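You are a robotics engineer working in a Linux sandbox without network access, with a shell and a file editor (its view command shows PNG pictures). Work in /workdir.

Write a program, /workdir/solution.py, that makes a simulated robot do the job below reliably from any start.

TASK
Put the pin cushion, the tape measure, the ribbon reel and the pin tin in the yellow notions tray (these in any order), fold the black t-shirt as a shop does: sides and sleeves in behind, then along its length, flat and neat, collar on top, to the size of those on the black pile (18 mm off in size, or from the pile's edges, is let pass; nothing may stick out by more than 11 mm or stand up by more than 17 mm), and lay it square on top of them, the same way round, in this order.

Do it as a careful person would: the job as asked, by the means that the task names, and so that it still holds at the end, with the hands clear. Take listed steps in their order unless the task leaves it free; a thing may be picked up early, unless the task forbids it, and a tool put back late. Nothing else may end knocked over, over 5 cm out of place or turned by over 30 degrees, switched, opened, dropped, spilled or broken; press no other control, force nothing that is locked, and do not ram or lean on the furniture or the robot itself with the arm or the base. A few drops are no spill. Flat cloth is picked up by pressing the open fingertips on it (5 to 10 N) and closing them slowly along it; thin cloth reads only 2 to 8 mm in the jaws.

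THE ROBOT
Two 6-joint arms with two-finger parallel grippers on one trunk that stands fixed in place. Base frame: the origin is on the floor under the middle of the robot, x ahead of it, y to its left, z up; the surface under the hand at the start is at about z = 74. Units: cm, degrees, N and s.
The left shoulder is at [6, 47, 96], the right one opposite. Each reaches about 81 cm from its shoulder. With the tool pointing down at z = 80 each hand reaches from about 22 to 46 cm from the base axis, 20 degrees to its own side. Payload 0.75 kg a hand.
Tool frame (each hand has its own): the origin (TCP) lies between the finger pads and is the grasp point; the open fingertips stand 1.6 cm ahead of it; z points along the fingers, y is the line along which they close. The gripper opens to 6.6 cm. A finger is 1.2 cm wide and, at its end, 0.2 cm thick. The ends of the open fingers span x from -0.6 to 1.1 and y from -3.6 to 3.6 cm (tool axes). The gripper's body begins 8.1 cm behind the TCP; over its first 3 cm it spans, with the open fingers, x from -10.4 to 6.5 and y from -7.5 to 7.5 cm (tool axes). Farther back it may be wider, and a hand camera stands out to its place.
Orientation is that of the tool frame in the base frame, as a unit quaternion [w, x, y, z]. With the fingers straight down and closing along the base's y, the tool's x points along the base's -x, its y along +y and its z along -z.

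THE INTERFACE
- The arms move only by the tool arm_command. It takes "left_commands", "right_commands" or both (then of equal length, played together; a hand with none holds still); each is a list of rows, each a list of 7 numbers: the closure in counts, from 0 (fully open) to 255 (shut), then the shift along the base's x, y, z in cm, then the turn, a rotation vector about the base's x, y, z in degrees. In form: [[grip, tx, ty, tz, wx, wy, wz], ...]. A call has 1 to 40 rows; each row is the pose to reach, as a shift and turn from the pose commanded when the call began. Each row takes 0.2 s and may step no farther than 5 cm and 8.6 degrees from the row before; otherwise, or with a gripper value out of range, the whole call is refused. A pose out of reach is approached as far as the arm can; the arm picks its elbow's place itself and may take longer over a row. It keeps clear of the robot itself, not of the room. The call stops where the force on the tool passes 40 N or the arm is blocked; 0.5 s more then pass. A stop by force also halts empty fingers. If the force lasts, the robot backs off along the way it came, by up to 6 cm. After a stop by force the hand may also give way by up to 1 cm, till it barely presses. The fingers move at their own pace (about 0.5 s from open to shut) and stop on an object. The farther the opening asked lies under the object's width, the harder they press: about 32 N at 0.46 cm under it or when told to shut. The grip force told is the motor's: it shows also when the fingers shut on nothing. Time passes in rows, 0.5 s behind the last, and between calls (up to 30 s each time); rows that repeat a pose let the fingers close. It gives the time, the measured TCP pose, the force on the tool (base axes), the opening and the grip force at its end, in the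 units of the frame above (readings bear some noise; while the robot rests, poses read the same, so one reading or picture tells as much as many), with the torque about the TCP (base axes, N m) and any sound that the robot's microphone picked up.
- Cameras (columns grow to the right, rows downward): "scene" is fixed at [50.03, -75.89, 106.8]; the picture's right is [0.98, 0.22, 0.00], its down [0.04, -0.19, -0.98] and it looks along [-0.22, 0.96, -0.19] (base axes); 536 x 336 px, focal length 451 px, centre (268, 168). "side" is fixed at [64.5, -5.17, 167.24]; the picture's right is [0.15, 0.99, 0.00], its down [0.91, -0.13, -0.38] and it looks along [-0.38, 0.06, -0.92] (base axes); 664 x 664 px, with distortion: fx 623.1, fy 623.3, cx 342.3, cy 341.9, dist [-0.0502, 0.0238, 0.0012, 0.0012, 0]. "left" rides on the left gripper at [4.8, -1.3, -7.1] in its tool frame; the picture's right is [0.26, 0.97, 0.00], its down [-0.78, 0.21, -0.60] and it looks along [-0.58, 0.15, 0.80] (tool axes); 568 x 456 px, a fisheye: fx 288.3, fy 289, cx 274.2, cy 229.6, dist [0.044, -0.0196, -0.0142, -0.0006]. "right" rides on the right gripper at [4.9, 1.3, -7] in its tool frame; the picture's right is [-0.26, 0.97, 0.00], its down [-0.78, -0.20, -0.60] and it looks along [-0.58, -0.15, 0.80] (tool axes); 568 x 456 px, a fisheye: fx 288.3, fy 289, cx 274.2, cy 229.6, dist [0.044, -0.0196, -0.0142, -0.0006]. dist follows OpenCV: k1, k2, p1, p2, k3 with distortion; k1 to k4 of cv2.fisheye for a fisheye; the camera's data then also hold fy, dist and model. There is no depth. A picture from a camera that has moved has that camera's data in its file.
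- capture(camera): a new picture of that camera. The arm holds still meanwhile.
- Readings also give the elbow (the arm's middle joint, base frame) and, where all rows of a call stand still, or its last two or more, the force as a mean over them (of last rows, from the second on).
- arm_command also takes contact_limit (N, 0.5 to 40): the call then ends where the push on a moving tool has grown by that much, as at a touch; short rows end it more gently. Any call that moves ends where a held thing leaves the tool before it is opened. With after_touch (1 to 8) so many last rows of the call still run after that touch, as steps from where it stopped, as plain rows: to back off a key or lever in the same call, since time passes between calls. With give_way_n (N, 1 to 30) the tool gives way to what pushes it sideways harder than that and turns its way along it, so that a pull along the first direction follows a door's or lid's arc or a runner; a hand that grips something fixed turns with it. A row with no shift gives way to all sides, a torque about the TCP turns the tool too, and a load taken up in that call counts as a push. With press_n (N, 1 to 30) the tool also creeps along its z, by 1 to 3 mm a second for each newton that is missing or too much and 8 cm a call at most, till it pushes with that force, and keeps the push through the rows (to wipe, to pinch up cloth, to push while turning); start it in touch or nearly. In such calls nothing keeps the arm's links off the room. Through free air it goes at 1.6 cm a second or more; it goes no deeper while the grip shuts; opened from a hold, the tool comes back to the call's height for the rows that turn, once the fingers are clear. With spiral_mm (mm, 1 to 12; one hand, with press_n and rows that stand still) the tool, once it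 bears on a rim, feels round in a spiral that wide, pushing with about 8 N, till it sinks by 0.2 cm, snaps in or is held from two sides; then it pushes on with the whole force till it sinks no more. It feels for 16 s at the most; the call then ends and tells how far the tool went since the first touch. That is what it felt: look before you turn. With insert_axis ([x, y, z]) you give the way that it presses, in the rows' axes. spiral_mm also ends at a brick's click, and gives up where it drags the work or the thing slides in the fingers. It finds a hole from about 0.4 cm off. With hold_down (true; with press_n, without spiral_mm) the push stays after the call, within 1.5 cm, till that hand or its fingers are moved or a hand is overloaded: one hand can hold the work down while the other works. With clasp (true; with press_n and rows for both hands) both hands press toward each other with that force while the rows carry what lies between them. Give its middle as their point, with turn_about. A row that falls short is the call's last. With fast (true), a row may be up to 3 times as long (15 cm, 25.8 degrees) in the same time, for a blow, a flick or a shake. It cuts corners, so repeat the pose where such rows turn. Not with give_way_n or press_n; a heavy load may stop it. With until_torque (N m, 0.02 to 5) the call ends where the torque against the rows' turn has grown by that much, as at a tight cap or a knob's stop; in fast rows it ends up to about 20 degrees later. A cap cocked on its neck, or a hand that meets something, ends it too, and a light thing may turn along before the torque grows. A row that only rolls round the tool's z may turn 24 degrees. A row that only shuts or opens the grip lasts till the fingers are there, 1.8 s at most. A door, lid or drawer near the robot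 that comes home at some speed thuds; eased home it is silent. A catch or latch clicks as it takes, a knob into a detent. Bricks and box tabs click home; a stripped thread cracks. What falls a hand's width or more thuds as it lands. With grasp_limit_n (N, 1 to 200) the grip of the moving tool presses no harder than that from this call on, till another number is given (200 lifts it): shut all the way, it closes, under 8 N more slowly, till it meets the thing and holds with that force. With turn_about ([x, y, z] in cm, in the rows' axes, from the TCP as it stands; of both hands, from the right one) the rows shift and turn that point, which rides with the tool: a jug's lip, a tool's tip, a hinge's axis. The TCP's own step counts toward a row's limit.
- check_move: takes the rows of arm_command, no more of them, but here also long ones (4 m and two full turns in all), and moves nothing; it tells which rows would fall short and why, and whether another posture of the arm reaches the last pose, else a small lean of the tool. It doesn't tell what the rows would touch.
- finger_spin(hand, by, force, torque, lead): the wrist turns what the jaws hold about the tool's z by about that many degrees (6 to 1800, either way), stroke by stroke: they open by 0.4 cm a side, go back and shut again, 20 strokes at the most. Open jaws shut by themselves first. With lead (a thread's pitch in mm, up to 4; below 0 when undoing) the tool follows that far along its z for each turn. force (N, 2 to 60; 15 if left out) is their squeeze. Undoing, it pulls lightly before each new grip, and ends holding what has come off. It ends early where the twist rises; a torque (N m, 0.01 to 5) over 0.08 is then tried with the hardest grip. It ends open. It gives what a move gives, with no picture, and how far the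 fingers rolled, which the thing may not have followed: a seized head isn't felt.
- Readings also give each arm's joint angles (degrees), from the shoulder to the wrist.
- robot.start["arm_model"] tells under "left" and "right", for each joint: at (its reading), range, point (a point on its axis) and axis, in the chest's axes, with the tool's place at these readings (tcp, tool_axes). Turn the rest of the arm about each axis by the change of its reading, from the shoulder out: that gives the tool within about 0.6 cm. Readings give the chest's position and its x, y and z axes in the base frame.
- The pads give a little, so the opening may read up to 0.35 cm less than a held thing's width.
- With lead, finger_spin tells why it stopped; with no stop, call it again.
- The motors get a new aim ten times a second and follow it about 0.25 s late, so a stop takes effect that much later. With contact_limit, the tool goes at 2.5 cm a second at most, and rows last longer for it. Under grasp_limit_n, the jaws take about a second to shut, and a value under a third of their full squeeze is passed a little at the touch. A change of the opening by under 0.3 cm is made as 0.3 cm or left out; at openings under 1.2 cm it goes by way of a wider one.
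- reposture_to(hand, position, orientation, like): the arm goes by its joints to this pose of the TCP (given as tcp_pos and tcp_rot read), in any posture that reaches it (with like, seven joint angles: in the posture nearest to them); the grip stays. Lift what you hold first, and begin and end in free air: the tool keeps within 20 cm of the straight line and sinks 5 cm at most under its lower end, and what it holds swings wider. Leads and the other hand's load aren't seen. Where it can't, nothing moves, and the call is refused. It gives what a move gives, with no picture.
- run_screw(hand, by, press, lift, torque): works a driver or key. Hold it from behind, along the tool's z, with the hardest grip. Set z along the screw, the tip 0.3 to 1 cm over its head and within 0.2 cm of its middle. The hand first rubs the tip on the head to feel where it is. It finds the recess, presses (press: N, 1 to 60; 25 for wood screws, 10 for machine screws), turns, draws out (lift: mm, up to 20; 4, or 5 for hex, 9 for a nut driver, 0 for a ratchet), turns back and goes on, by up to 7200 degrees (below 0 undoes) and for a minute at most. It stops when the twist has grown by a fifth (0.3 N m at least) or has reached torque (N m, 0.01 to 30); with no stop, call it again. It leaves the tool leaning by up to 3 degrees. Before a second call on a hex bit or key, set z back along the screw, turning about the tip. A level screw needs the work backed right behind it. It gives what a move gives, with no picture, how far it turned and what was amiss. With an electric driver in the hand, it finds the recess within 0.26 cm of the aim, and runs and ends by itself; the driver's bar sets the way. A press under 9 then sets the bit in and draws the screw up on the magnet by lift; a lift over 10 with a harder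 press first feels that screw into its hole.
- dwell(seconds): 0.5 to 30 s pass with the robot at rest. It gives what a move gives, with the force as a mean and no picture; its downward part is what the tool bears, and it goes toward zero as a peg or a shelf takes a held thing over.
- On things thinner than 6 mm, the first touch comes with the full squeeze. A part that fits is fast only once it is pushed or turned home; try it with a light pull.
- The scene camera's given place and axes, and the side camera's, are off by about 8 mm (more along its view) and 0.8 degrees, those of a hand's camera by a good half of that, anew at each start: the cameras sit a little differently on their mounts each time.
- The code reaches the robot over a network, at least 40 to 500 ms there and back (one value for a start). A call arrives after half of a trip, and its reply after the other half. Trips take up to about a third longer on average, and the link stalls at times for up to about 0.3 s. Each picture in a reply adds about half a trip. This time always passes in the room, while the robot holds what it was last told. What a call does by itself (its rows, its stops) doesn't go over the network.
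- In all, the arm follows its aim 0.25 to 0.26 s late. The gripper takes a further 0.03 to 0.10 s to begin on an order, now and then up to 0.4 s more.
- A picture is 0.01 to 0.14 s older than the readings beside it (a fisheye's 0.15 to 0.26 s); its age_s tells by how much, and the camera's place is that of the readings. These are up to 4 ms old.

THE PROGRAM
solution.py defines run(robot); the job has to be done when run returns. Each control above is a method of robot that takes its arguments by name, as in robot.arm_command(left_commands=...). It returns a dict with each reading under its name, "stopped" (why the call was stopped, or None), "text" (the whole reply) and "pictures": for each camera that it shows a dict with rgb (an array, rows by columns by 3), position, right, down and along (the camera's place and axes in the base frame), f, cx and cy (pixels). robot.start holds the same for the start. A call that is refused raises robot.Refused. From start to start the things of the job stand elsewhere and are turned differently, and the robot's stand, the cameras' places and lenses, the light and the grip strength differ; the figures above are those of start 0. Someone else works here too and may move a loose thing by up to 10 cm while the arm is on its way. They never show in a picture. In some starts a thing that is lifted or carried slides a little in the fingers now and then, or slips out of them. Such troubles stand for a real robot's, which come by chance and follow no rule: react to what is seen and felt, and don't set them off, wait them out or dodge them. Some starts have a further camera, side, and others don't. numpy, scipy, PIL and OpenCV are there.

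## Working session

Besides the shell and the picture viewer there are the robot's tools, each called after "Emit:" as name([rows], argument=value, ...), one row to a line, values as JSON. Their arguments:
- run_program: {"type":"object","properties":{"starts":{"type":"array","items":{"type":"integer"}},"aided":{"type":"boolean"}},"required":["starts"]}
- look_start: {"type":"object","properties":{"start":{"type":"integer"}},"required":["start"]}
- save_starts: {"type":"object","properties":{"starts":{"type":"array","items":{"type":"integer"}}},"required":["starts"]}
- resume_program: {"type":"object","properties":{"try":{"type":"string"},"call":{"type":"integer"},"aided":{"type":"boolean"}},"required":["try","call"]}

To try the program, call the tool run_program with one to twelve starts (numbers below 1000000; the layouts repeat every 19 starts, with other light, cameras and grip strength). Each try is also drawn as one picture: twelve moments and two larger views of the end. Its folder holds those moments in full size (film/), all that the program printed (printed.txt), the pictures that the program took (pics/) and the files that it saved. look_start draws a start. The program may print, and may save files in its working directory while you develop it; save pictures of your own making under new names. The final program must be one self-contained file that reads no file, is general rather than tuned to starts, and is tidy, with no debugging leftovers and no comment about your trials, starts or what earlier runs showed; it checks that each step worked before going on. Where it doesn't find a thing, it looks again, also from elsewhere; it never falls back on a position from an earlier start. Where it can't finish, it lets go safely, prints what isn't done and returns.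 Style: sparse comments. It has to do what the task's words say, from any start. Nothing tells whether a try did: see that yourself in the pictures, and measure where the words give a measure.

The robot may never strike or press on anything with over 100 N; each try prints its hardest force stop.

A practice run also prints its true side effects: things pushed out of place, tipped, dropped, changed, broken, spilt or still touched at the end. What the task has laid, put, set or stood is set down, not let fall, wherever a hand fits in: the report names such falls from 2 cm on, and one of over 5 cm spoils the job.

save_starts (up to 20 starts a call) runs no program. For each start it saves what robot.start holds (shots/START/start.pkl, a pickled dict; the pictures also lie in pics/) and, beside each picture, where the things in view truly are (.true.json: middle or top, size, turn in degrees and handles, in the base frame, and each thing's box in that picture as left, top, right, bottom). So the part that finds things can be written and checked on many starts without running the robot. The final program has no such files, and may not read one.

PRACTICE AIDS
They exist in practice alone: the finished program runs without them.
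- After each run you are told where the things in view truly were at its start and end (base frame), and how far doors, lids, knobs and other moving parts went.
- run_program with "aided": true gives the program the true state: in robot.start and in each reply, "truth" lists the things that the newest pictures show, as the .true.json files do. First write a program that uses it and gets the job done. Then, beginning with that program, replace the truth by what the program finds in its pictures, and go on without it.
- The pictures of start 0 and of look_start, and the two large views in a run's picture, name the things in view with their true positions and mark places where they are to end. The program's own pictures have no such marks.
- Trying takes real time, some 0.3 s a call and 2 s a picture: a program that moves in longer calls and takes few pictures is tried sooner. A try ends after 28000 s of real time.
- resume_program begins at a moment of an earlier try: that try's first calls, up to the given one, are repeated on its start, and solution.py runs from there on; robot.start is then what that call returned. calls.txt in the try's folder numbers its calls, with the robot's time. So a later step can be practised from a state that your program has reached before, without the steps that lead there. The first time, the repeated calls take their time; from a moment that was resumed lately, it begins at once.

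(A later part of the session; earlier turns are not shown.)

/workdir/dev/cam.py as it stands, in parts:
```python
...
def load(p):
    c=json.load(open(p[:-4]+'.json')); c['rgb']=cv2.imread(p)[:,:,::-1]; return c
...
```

```bash
cd /workdir; cat dev/exp22.py | head -30; grep -E "BUNDLE|pic (side|scene)| l [0-9]+ to" runs/029_start12/log.txt | cut -c1-230 | head -24; python - <<'E'
import json,glob,numpy as np
for s in range(19):
    f=[x for x in glob.glob('/workdir/shots/%d/pics/*.true.json'%s)]
    T={}
    for x in f:
        j=json.load(open(x)); j=j if isinstance(j,list) else j.get('things',j)
        for t in j: T[t['name']]=t
    p=[t for n,t in T.items() if 'folded' in n][0]; tr=[t for n,t in T.items() if 'tray' in n][0]
    a=np.radians(p['yaw']+90); c=np.array(p['centre'][:2]); R=np.array([[np.cos(a),np.sin(a)],[-np.sin(a),np.cos(a)]])
    C=c+np.array([[1,1],[1,-1],[-1,-1],[-1,1]])*[12.2,10.75]@R
    print(s,'pile',c.round(0),round(p['yaw']+90),'ymax',C[C[:,1].argmax()].round(0),'tray',np.round(tr['centre'][:2]),round(tr['yaw']))
E
```

```text
PZ, PT = 0.25, 8

def run(robot):
    arms = _STATE["arms"] = Arms(robot)
    eyes = _STATE["eyes"] = Eyes(arms)
    pictures = eyes.calibrate()
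    near, left_end = table_edges(pictures)
    c = _STATE["cloth"] = Folder(arms, eyes, pictures, near)
    pile = _STATE["pile"] = c.pile
    log("table", near, left_end, "pile", pile.pose, "heap", c.heap)
    arms.go("left", (30, 45, 108), tool(0))
    c.pinch({"right": (c.heap, 0)}, z=TABLE + 1)
    arms.move({"right": [(at(c.heap, 112), None, None), ((40, 22, 112), tool(60, 60), None), ((40, 22, 90), None, None)]})
    arms.go("right", grip=OPEN)
    arms.go("right", (34, -10, 112), tool(20))
    pile.find()
    log("THERE", pile.slide(np.array([max(near + 17, 46), -16, -128.]), np.array([4, 3, 16])))
    log("BACK", pile.slide(pile.home, np.array([1.5, 1.5, 6])))
[ 134] #168 t=308.2 l 8 to [33.0, 14.0, 112.0] tilt 0 err [-0.1, 0.0, -0.1] F [-4, 3, -3] w 6.59   
[ 143] #171 t=312.9 l 17 to [40.7, 17.5, 74.8] tilt 19 err [0.1, 0.1, -0.1] F [-3, 1, 4] w 3.21   
[ 157] #172 t=314.5 l 5 to [41.6, 17.6, 74.1] tilt 19 err [0.3, -0.6, 0.7] F [-4, 2, 12] w 0.59 {'grasp_limit_n': 200}  
[ 202] #173 t=320.4 l 26 to [29.9, 17.9, 100.0] tilt 24 err [-0.1, 0.1, 0.1] F [2, -2, 0] w 0.56   
[ 205] #174 pic scene {'own_corners': [[32.2, 1.0, 77.5], [32.2, 16.9, 78.4], [29.3, 11.6, 83.3], [32.6, 10.0, 86.5]], 'neck': [29.0, 11.2, 77.0], 'lies_open': 0.09, 'top_z': 101.8}
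[ 245] #175 t=325.2 l 19 to [57.9, 17.9, 75.8] tilt 24 err [-0.0, -0.2, 0.1] F [-6, 2, 3] w 0.57   
[ 260] #176 t=327.2 l 6 to [61.4, 17.9, 82.8] tilt 24 err [0.1, -0.0, -0.3] F [2, 0, -2] w 2.37   
[ 265] #177 t=331.3 l 17 to [33.0, 14.0, 112.0] tilt 0 err [0.0, 0.1, -0.2] F [-2, 4, -2] w 6.57   
[ 270] #180 pic side {'own_corners': [[42.0, -0.7, 74.2], [42.5, 17.7, 74.2], [43.5, 10.8, 76.1], [47.4, 9.5, 74.5]], 'neck': [38.1, 10.4, 74.2], 'lies_open': 0.29, 'top_z': 77.5}
[ 279] #182 t=338.7 l 20 to [49.6, 10.0, 74.8] tilt 0 err [0.1, 0.1, 0.4] F [0, -1, 3] w 6.57   
[ 350] #183 t=345.6 l 31 to [47.0, 14.0, 84.0] tilt 0 err [-0.0, 0.2, -0.2] F [1, 0, -2] w 6.57   
[ 355] #184 t=348.6 l 12 to [33.0, 14.0, 112.0] tilt 0 err [-0.1, 0.1, -0.2] F [0, 0, -2] w 6.57   
[ 360] #187 pic side {'own_corners': [[60.1, 19.9, 74.2], [51.6, 3.1, 74.2], [53.7, 10.5, 76.4], [51.1, 13.0, 74.6]], 'neck': [57.5, 8.0, 74.2], 'lies_open': 0.28, 'top_z': 78.0}
[ 362] #188 t=350.7 l 3 to [33.0, 14.0, 112.0] tilt 0 err [-0.1, 0.1, -0.2] F [1, 0, -1] w 6.57   
[ 375] #191 t=355.5 l 18 to [40.6, 25.9, 74.8] tilt 34 err [-0.3, 0.2, 0.6] F [-2, 0, 2] w 3.28   NOTOK
[ 393] #192 t=357.2 l 5 to [41.5, 25.6, 74.1] tilt 33 err [0.7, -0.3, 0.5] F [-5, 2, 17] w 0.41 {'grasp_limit_n': 200}  
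[ 446] #193 t=363.3 l 27 to [62.7, 0.0, 100.0] tilt 58 err [-0.2, -0.3, -0.1] F [-6, 3, 0] w 0.29   
[ 448] #194 pic scene {'own_corners': [[64.3, 0.0, 76.8], [62.5, -17.3, 76.1], [63.1, -12.4, 80.7], [60.3, -5.4, 82.4]], 'neck': [62.3, -9.2, 76.1], 'lies_open': 0.1, 'top_z': 101.1}
[ 489] #195 t=368.0 l 19 to [34.7, 0.0, 75.8] tilt 24 err [0.4, 0.3, -0.1] F [3, -3, -1] w 0.29   
[ 504] #196 t=369.9 l 5 to [31.2, 0.0, 82.8] tilt 24 err [0.2, 0.3, -0.4] F [1, -1, -2] w 2.39   
[ 507] #197 t=373.2 l 13 to [33.0, 14.0, 112.0] tilt 0 err [0.3, 0.4, -0.4] F [-2, 4, -2] w 6.59   
[ 513] #200 pic side {'own_corners': [[54.7, 1.9, 74.6], [52.0, -19.3, 74.2], [51.0, -12.4, 75.8], [49.8, -5.5, 74.7]], 'neck': [56.4, -10.9, 74.2], 'lies_open': 0.32, 'top_z': 78.0}
[ 514] #201 pic scene {'own_corners': [[54.7, 1.9, 74.6], [52.0, -19.3, 74.2], [51.0, -12.4, 75.8], [49.8, -5.5, 74.7]], 'neck': [56.4, -10.9, 74.2], 'lies_open': 0.32, 'top_z': 78.0}Traceback (most recent call last):
  File "<stdin>", line 8, in <module>
IndexError: list index out of range
```

```bash
cd /workdir; cat dev/exp21.py | sed -n 1,42p | cut -c1-200; grep -E "BUNDLE" runs/029_start12/log.txt; ls shots/0/pics; python - <<'E'
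import json,glob,numpy as np
for s in range(19):
    f=[x for x in glob.glob('/workdir/shots/%d/pics/*.true.json'%s)]
    T={}
    for x in f:
        j=json.load(open(x))
        if isinstance(j,dict): j=[v for v in j.values() if isinstance(v,list)][0]
        for t in j: T[t['name']]=t
    try:
        p=[t for n,t in T.items() if 'folded' in n][0]; tr=[t for n,t in T.items() if 'tray' in n][0]
    except IndexError: print(s,list(T)); continue
    a=np.radians(p['yaw']+90); c=np.array(p['centre'][:2]); R=np.array([[np.cos(a),np.sin(a)],[-np.sin(a),np.cos(a)]])
    C=c+np.array([[1,1],[1,-1],[-1,-1],[-1,1]])*[12.2,10.75]@R
    print(s,'pile',c.round(0),round(p['yaw']+90),'ymax',C[C[:,1].argmax()].round(0),'tray',np.round(tr['centre'][:2]),round(tr['yaw']))
E
```

```text
def scoop(c, yaw=0.0):
    frame, length, width = c.bundle(yaw)
    lefts = {h: s * (width / 2 - 2.6) for h, s in SIDE.items()}
    c.pegs({h: (frame.place(c.end_of(frame, lefts[h], -1), lefts[h]), frame.yaw, swing(frame.yaw, 25) * inward(h, frame.yaw))
            for h in HANDS}, 2.4, 0.9)
    return frame, length, lefts


def lay(c, goal, way, top=0.0):
    frame, length, lefts = scoop(c)
    hang, end = 24.0, way * (length / 2 - 1.4)
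    c.carry(lefts, [(frame, -length / 2 + 1.5 + 0.6 * z, z) for z in (4, 12, 20)] + [(frame, 2, top + hang + 3),
                    (goal, end - way * (hang + 4), top + hang + 2)], rest=2)
    side_shot(c.arms, "scene")
    c.carry(lefts, [(goal, end - way * 6, top + 4), (goal, end - way * 3, top + 2.4), (goal, end, top + 1.8)], step=2.2)
    c.lay_down(HANDS, goal.yaw + 90 - 90 * way)


def twist(c, by, spot):
    arms, h = c.arms, "left"
    frame, length, width = c.bundle()
    side_shot(arms)
    arms.go("right", (30, -36, 104), tool(0))
    mid, r = frame.origin, radial(h, frame.origin)
    by = by / 0.92
    arms.move({h: [(at(mid, 84), tool(r - by / 2), OPEN), (at(mid, 77), None, None), (at(mid, 74.8), None, None)]})
    arms.move({h: [(at((mid + spot) / 2, 74.8), tool(r), None), (at(spot, 74.8), tool(r + by / 2), None), (at(spot, 84), None, None)]}, turn=7)


def run(robot):
    S = restore(robot, cloth=Folder)
    c, arms, eyes = S["cloth"], S["arms"], S["eyes"]
    lay(c, Frame((47, 10), 0), 1)
    twist(c, 180, np.array([47, 14.]))
    eyes.look({h: c.lookout(h) for h in HANDS})
    side_shot(arms)
    lay(c, Frame((46, -8), 0), -1)
    c.bundle()
    side_shot(arms)
    side_shot(arms, "scene")
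000_left.json
000_left.png
000_left.true.json
000_right.json
000_right.png
000_right.true.json
000_scene.json
000_scene.png
000_scene.true.json
000_side.json
000_side.png
000_side.true.json
0 ['pin cushion', 'yellow notions tray', 'tape measure', 'ribbon reel', 'pin tin', 'black t-shirt', 'notions tray']
1 ['pin cushion', 'yellow notions tray', 'tape measure', 'ribbon reel', 'pin tin', 'black t-shirt']
2 ['pin cushion', 'yellow notions tray', 'tape measure', 'ribbon reel', 'pin tin', 'black t-shirt', 'notions tray']
3 ['pin cushion', 'yellow notions tray', 'tape measure', 'ribbon reel', 'pin tin', 'black t-shirt', 'notions tray']
4 ['pin cushion', 'yellow notions tray', 'tape measure', 'ribbon reel', 'pin tin', 'black t-shirt', 'notions tray']
5 ['pin cushion', 'yellow notions tray', 'tape measure', 'ribbon reel', 'pin tin', 'black t-shirt']
6 ['pin cushion', 'yellow notions tray', 'tape measure', 'ribbon reel', 'pin tin', 'black t-shirt', 'notions tray']
7 ['pin cushion', 'yellow notions tray', 'tape measure', 'ribbon reel', 'pin tin', 'black t-shirt', 'notions tray']
8 ['pin cushion', 'yellow notions tray', 'tape measure', 'ribbon reel', 'pin tin', 'black t-shirt', 'notions tray']
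9 ['pin cushion', 'yellow notions tray', 'tape measure', 'ribbon reel', 'pin tin', 'black t-shirt', 'notions tray']
10 ['pin cushion', 'yellow notions tray', 'tape measure', 'ribbon reel', 'pin tin', 'black t-shirt']
11 ['pin cushion', 'yellow notions tray', 'tape measure', 'ribbon reel', 'pin tin', 'black t-shirt', 'notions tray']
12 ['pin cushion', 'yellow notions tray', 'tape measure', 'ribbon reel', 'pin tin', 'black t-shirt', 'notions tray']
13 ['pin cushion', 'yellow notions tray', 'tape measure', 'ribbon reel', 'pin tin', 'black t-shirt', 'notions tray']
14 ['pin cushion', 'yellow notions tray', 'tape measure', 'ribbon reel', 'pin tin', 'black t-shirt', 'notions tray']
15 ['pin cushion', 'yellow notions tray', 'tape measure', 'ribbon reel', 'pin tin', 'black t-shirt', 'notions tray']
16 ['pin cushion', 'yellow notions tray', 'tape measure', 'ribbon reel', 'pin tin', 'black t-shirt']
17 ['pin cushion', 'yellow notions tray', 'tape measure', 'ribbon reel', 'pin tin', 'black t-shirt', 'notions tray']
18 ['pin cushion', 'yellow notions tray', 'tape measure', 'ribbon reel', 'pin tin', 'black t-shirt', 'notions tray']
```

```bash
cd /workdir; for s in 5 6 8; do grep -B3 -A2 "NOTOK" runs/034_start$s/log.txt | grep -E "^\[.*#" | cut -c8-200 | awk '!s[$0]++'; echo; done | head -50; grep -h "\] table" runs/03[0-4]*/log.txt | cut -c8- | sort | uniq | head -40
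```

```text
#116 t=225.0 l 15 to [32.9, 23.8, 73.8] tilt 0 err [-0.3, 0.2, 0.0] F [-2, 1, 9] w 5.58   
#116 t=225.0 r 15 to [64.7, -9.5, 74.4] tilt 39 err [0.5, -0.3, 0.5] F [-4, -3, 3] w 5.58   
#117 t=228.0 l 6 to [32.9, 23.8, 73.8] tilt 0 err [-0.2, 0.3, -0.0] F [-1, 0, 2] w 1.38 {'grasp_limit_n': 200} stopped in row 4 (left hand): the held thing left the tool; the commanded pose is 
#117 t=228.0 r 6 to [64.7, -9.5, 74.4] tilt 39 err [0.7, -0.2, 0.6] F [0, 0, 1] w 1.17 {'grasp_limit_n': 200} stopped in row 4 (left hand): the held thing left the tool; the commanded pose is n
#118 t=229.3 l 3 to [32.7, 24.1, 73.8] tilt 0 err [0.0, -0.0, -0.0] F [0, 0, 0] w 0.27   

#90 pic side {'own_corners': [[40.3, -24.0, 76.0], [30.3, -11.8, 74.2], [32.3, -7.4, 75.4], [31.8, -41.2, 91.5]], 'neck': [41.0, -31.4, 74.2], 'lies_open': 0.25, 'top_z': 94.0}
#91 t=132.9 l 16 to [33.1, -9.1, 74.0] tilt 15 err [-0.2, 0.1, 0.6] F [-5, 10, 10] w 5.72   
#92 t=134.2 l 6 to [33.1, -9.1, 74.0] tilt 15 err [-0.9, -0.1, 0.6] F [0, 2, 0] w 2.09 {'grasp_limit_n': 200} stopped in row 3 (left hand): the force on the tool passed its limit at 40 N (the r
#93 t=135.5 l 3 to [32.2, -9.2, 74.7] tilt 14 err [0.0, -0.2, -0.0] F [2, -4, 3] w 0.3   
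#106 t=167.8 l 13 to [29.0, 24.8, 73.8] tilt 0 err [0.1, 0.2, 0.4] F [-2, 3, 15] w 5.64   
#106 t=167.8 r 13 to [51.9, -4.4, 74.1] tilt 20 err [0.0, -0.1, 0.5] F [-3, -2, 2] w 5.6   
#107 t=170.6 l 6 to [29.0, 24.8, 73.8] tilt 0 err [0.2, 0.2, 0.4] F [0, -1, 0] w 0.99 {'grasp_limit_n': 200} stopped in row 5 (left hand): the force on the tool passed its limit at 40 N (the re
#107 t=170.6 r 6 to [51.9, -4.4, 74.1] tilt 20 err [0.1, 0.0, 0.4] F [4, 4, 4] w 0.44 {'grasp_limit_n': 200} stopped in row 5 (left hand): the force on the tool passed its limit at 40 N (the re
#108 t=171.8 l 3 to [29.2, 25.0, 74.2] tilt 0 err [-0.0, -0.0, 0.0] F [1, 0, 1] w 0.19   
#138 t=246.1 l 13 to [27.6, 26.9, 73.8] tilt 0 err [-0.1, 0.1, 0.4] F [-3, 1, 8] w 5.57  stopped in row 13 (left hand): the force on the tool passed its limit at 43 N (the readings are from aft
#138 t=246.1 r 13 to [52.7, -4.8, 74.1] tilt 17 err [0.1, -0.2, 0.3] F [3, 4, 3] w 5.49  stopped in row 13 (left hand): the force on the tool passed its limit at 43 N (the readings are from aft
#139 t=247.5 l 6 to [27.6, 26.9, 73.8] tilt 0 err [0.2, 0.2, 0.4] F [3, 1, 5] w 2.11 {'grasp_limit_n': 200} stopped in row 3 (left hand): the force on the tool passed its limit at 40 N (the rea
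#139 t=247.5 r 6 to [52.7, -4.8, 74.1] tilt 18 err [0.2, 0.0, 0.3] F [3, 4, 4] w 2.03 {'grasp_limit_n': 200} stopped in row 3 (left hand): the force on the tool passed its limit at 40 N (the re
#140 t=248.9 l 3 to [27.8, 27.1, 74.2] tilt 0 err [0.1, -0.0, 0.0] F [1, -1, 0] w 0.27   

#98 t=131.1 r 8 to [53.2, -31.2, 103.0] tilt 0 err [0.2, -0.0, 0.1] F [-5, -1, -2] w 6.59   
#99 pic right {'own_corners': [[49.5, -27.4, 74.2], [56.0, -32.5, 74.4], [55.8, -38.2, 74.1], [52.0, -20.5, 74.1]], 'neck': [67.1, -32.4, 74.9], 'lies_open': 0.18, 'top_z': 82.8}
#100 t=134.0 r 11 to [50.6, -20.8, 73.8] tilt 0 err [-0.0, 0.1, 0.2] F [-2, -2, 5] w 5.59   
#101 t=135.6 r 6 to [50.6, -20.8, 73.8] tilt 0 err [-0.0, 0.0, 0.2] F [-3, -3, 1] w 3.4 {'grasp_limit_n': 200} stopped in row 2 (right hand): the held thing left the tool; the commanded pose is
#102 t=136.8 r 3 to [50.6, -20.8, 74.0] tilt 0 err [0.0, 0.0, -0.0] F [1, 0, 1] w 0.38   
#121 t=195.0 l 14 to [34.5, 23.7, 73.8] tilt 0 err [0.1, -0.0, 0.3] F [-2, 0, 12] w 5.56   
#121 t=195.0 r 14 to [59.1, -15.0, 74.2] tilt 23 err [0.4, -0.2, 0.4] F [-2, -2, 2] w 5.7   
#122 t=202.5 l 6 to [34.5, 23.7, 73.8] tilt 0 err [0.2, 0.0, 0.3] F [-2, 0, 1] w 1.43 {'grasp_limit_n': 200} stopped in row 4 (left hand): the held thing left the tool; the commanded pose is no
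#122 t=202.5 r 6 to [59.1, -15.0, 74.2] tilt 23 err [0.5, -0.1, 0.4] F [-3, -1, 2] w 1.08 {'grasp_limit_n': 200} stopped in row 4 (left hand): the held thing left the tool; the commanded pose i
#123 t=203.7 l 3 to [34.6, 23.7, 74.1] tilt 0 err [0.0, -0.0, 0.0] F [1, 0, 1] w 0.41   

table 18.5 54.25 pile [45.2, -62.3, -18.43]
table 18.75 54.25 pile [45.21, -62.22, -18.43] heap [46.83, -18.88]
table 18.75 54.5 pile [45.15, -62.89, -15.95] heap [47.0, -18.84]
table 18.75 54.5 pile [45.33, -62.46, -18.44] heap [46.95, -18.87]
table 23.0 55.75 pile [44.02, -57.01, -3.37]
table 23.5 55.75 pile [41.31, -55.67, 5.19] heap [53.78, -8.77]
table 23.5 55.75 pile [47.45, -56.49, 5.71] heap [58.16, -17.4]
table 23.5 55.75 pile [47.55, -56.65, 8.75] heap [58.4, -17.43]
table 24.0 55.75 pile [39.87, -46.99, 4.76]
table 24.0 55.75 pile [40.0, -46.6, 0.0] heap [56.26, -20.39]
table 24.25 55.75 pile [58.43, -43.11, -25.35] heap [56.3, -15.71]
table 24.25 55.75 pile [58.51, -43.16, -25.56] heap [56.25, -15.68]
table 24.25 55.75 pile [58.69, -43.12, -26.57] heap [56.45, -15.56]
table 28.5 53.75 pile [61.55, -62.56, -11.04] heap [62.81, -24.49]
table 28.5 53.75 pile [64.35, -60.16, -40.36] heap [63.01, -24.5]
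table 28.75 54.0 pile [64.29, -60.03, -40.24]
table 29.0 53.5 pile [59.96, -61.12, -18.43]
table 29.0 53.75 pile [60.02, -61.14, -18.43] heap [57.28, -30.5]
table 29.0 54.5 pile [56.5, -58.19, -15.42]
table 29.25 54.5 pile [56.48, -58.37, -14.83] heap [52.74, -31.33]
table 29.5 55.75 pile [60.15, -56.04, -10.78]
table 33.75 55.75 pile [62.95, -55.6, -26.57] heap [58.41, -23.32]
table 34.0 55.75 pile [62.6, -55.43, -22.62]
table 34.0 55.75 pile [62.68, -55.84, -26.57] heap [58.09, -23.77]
```

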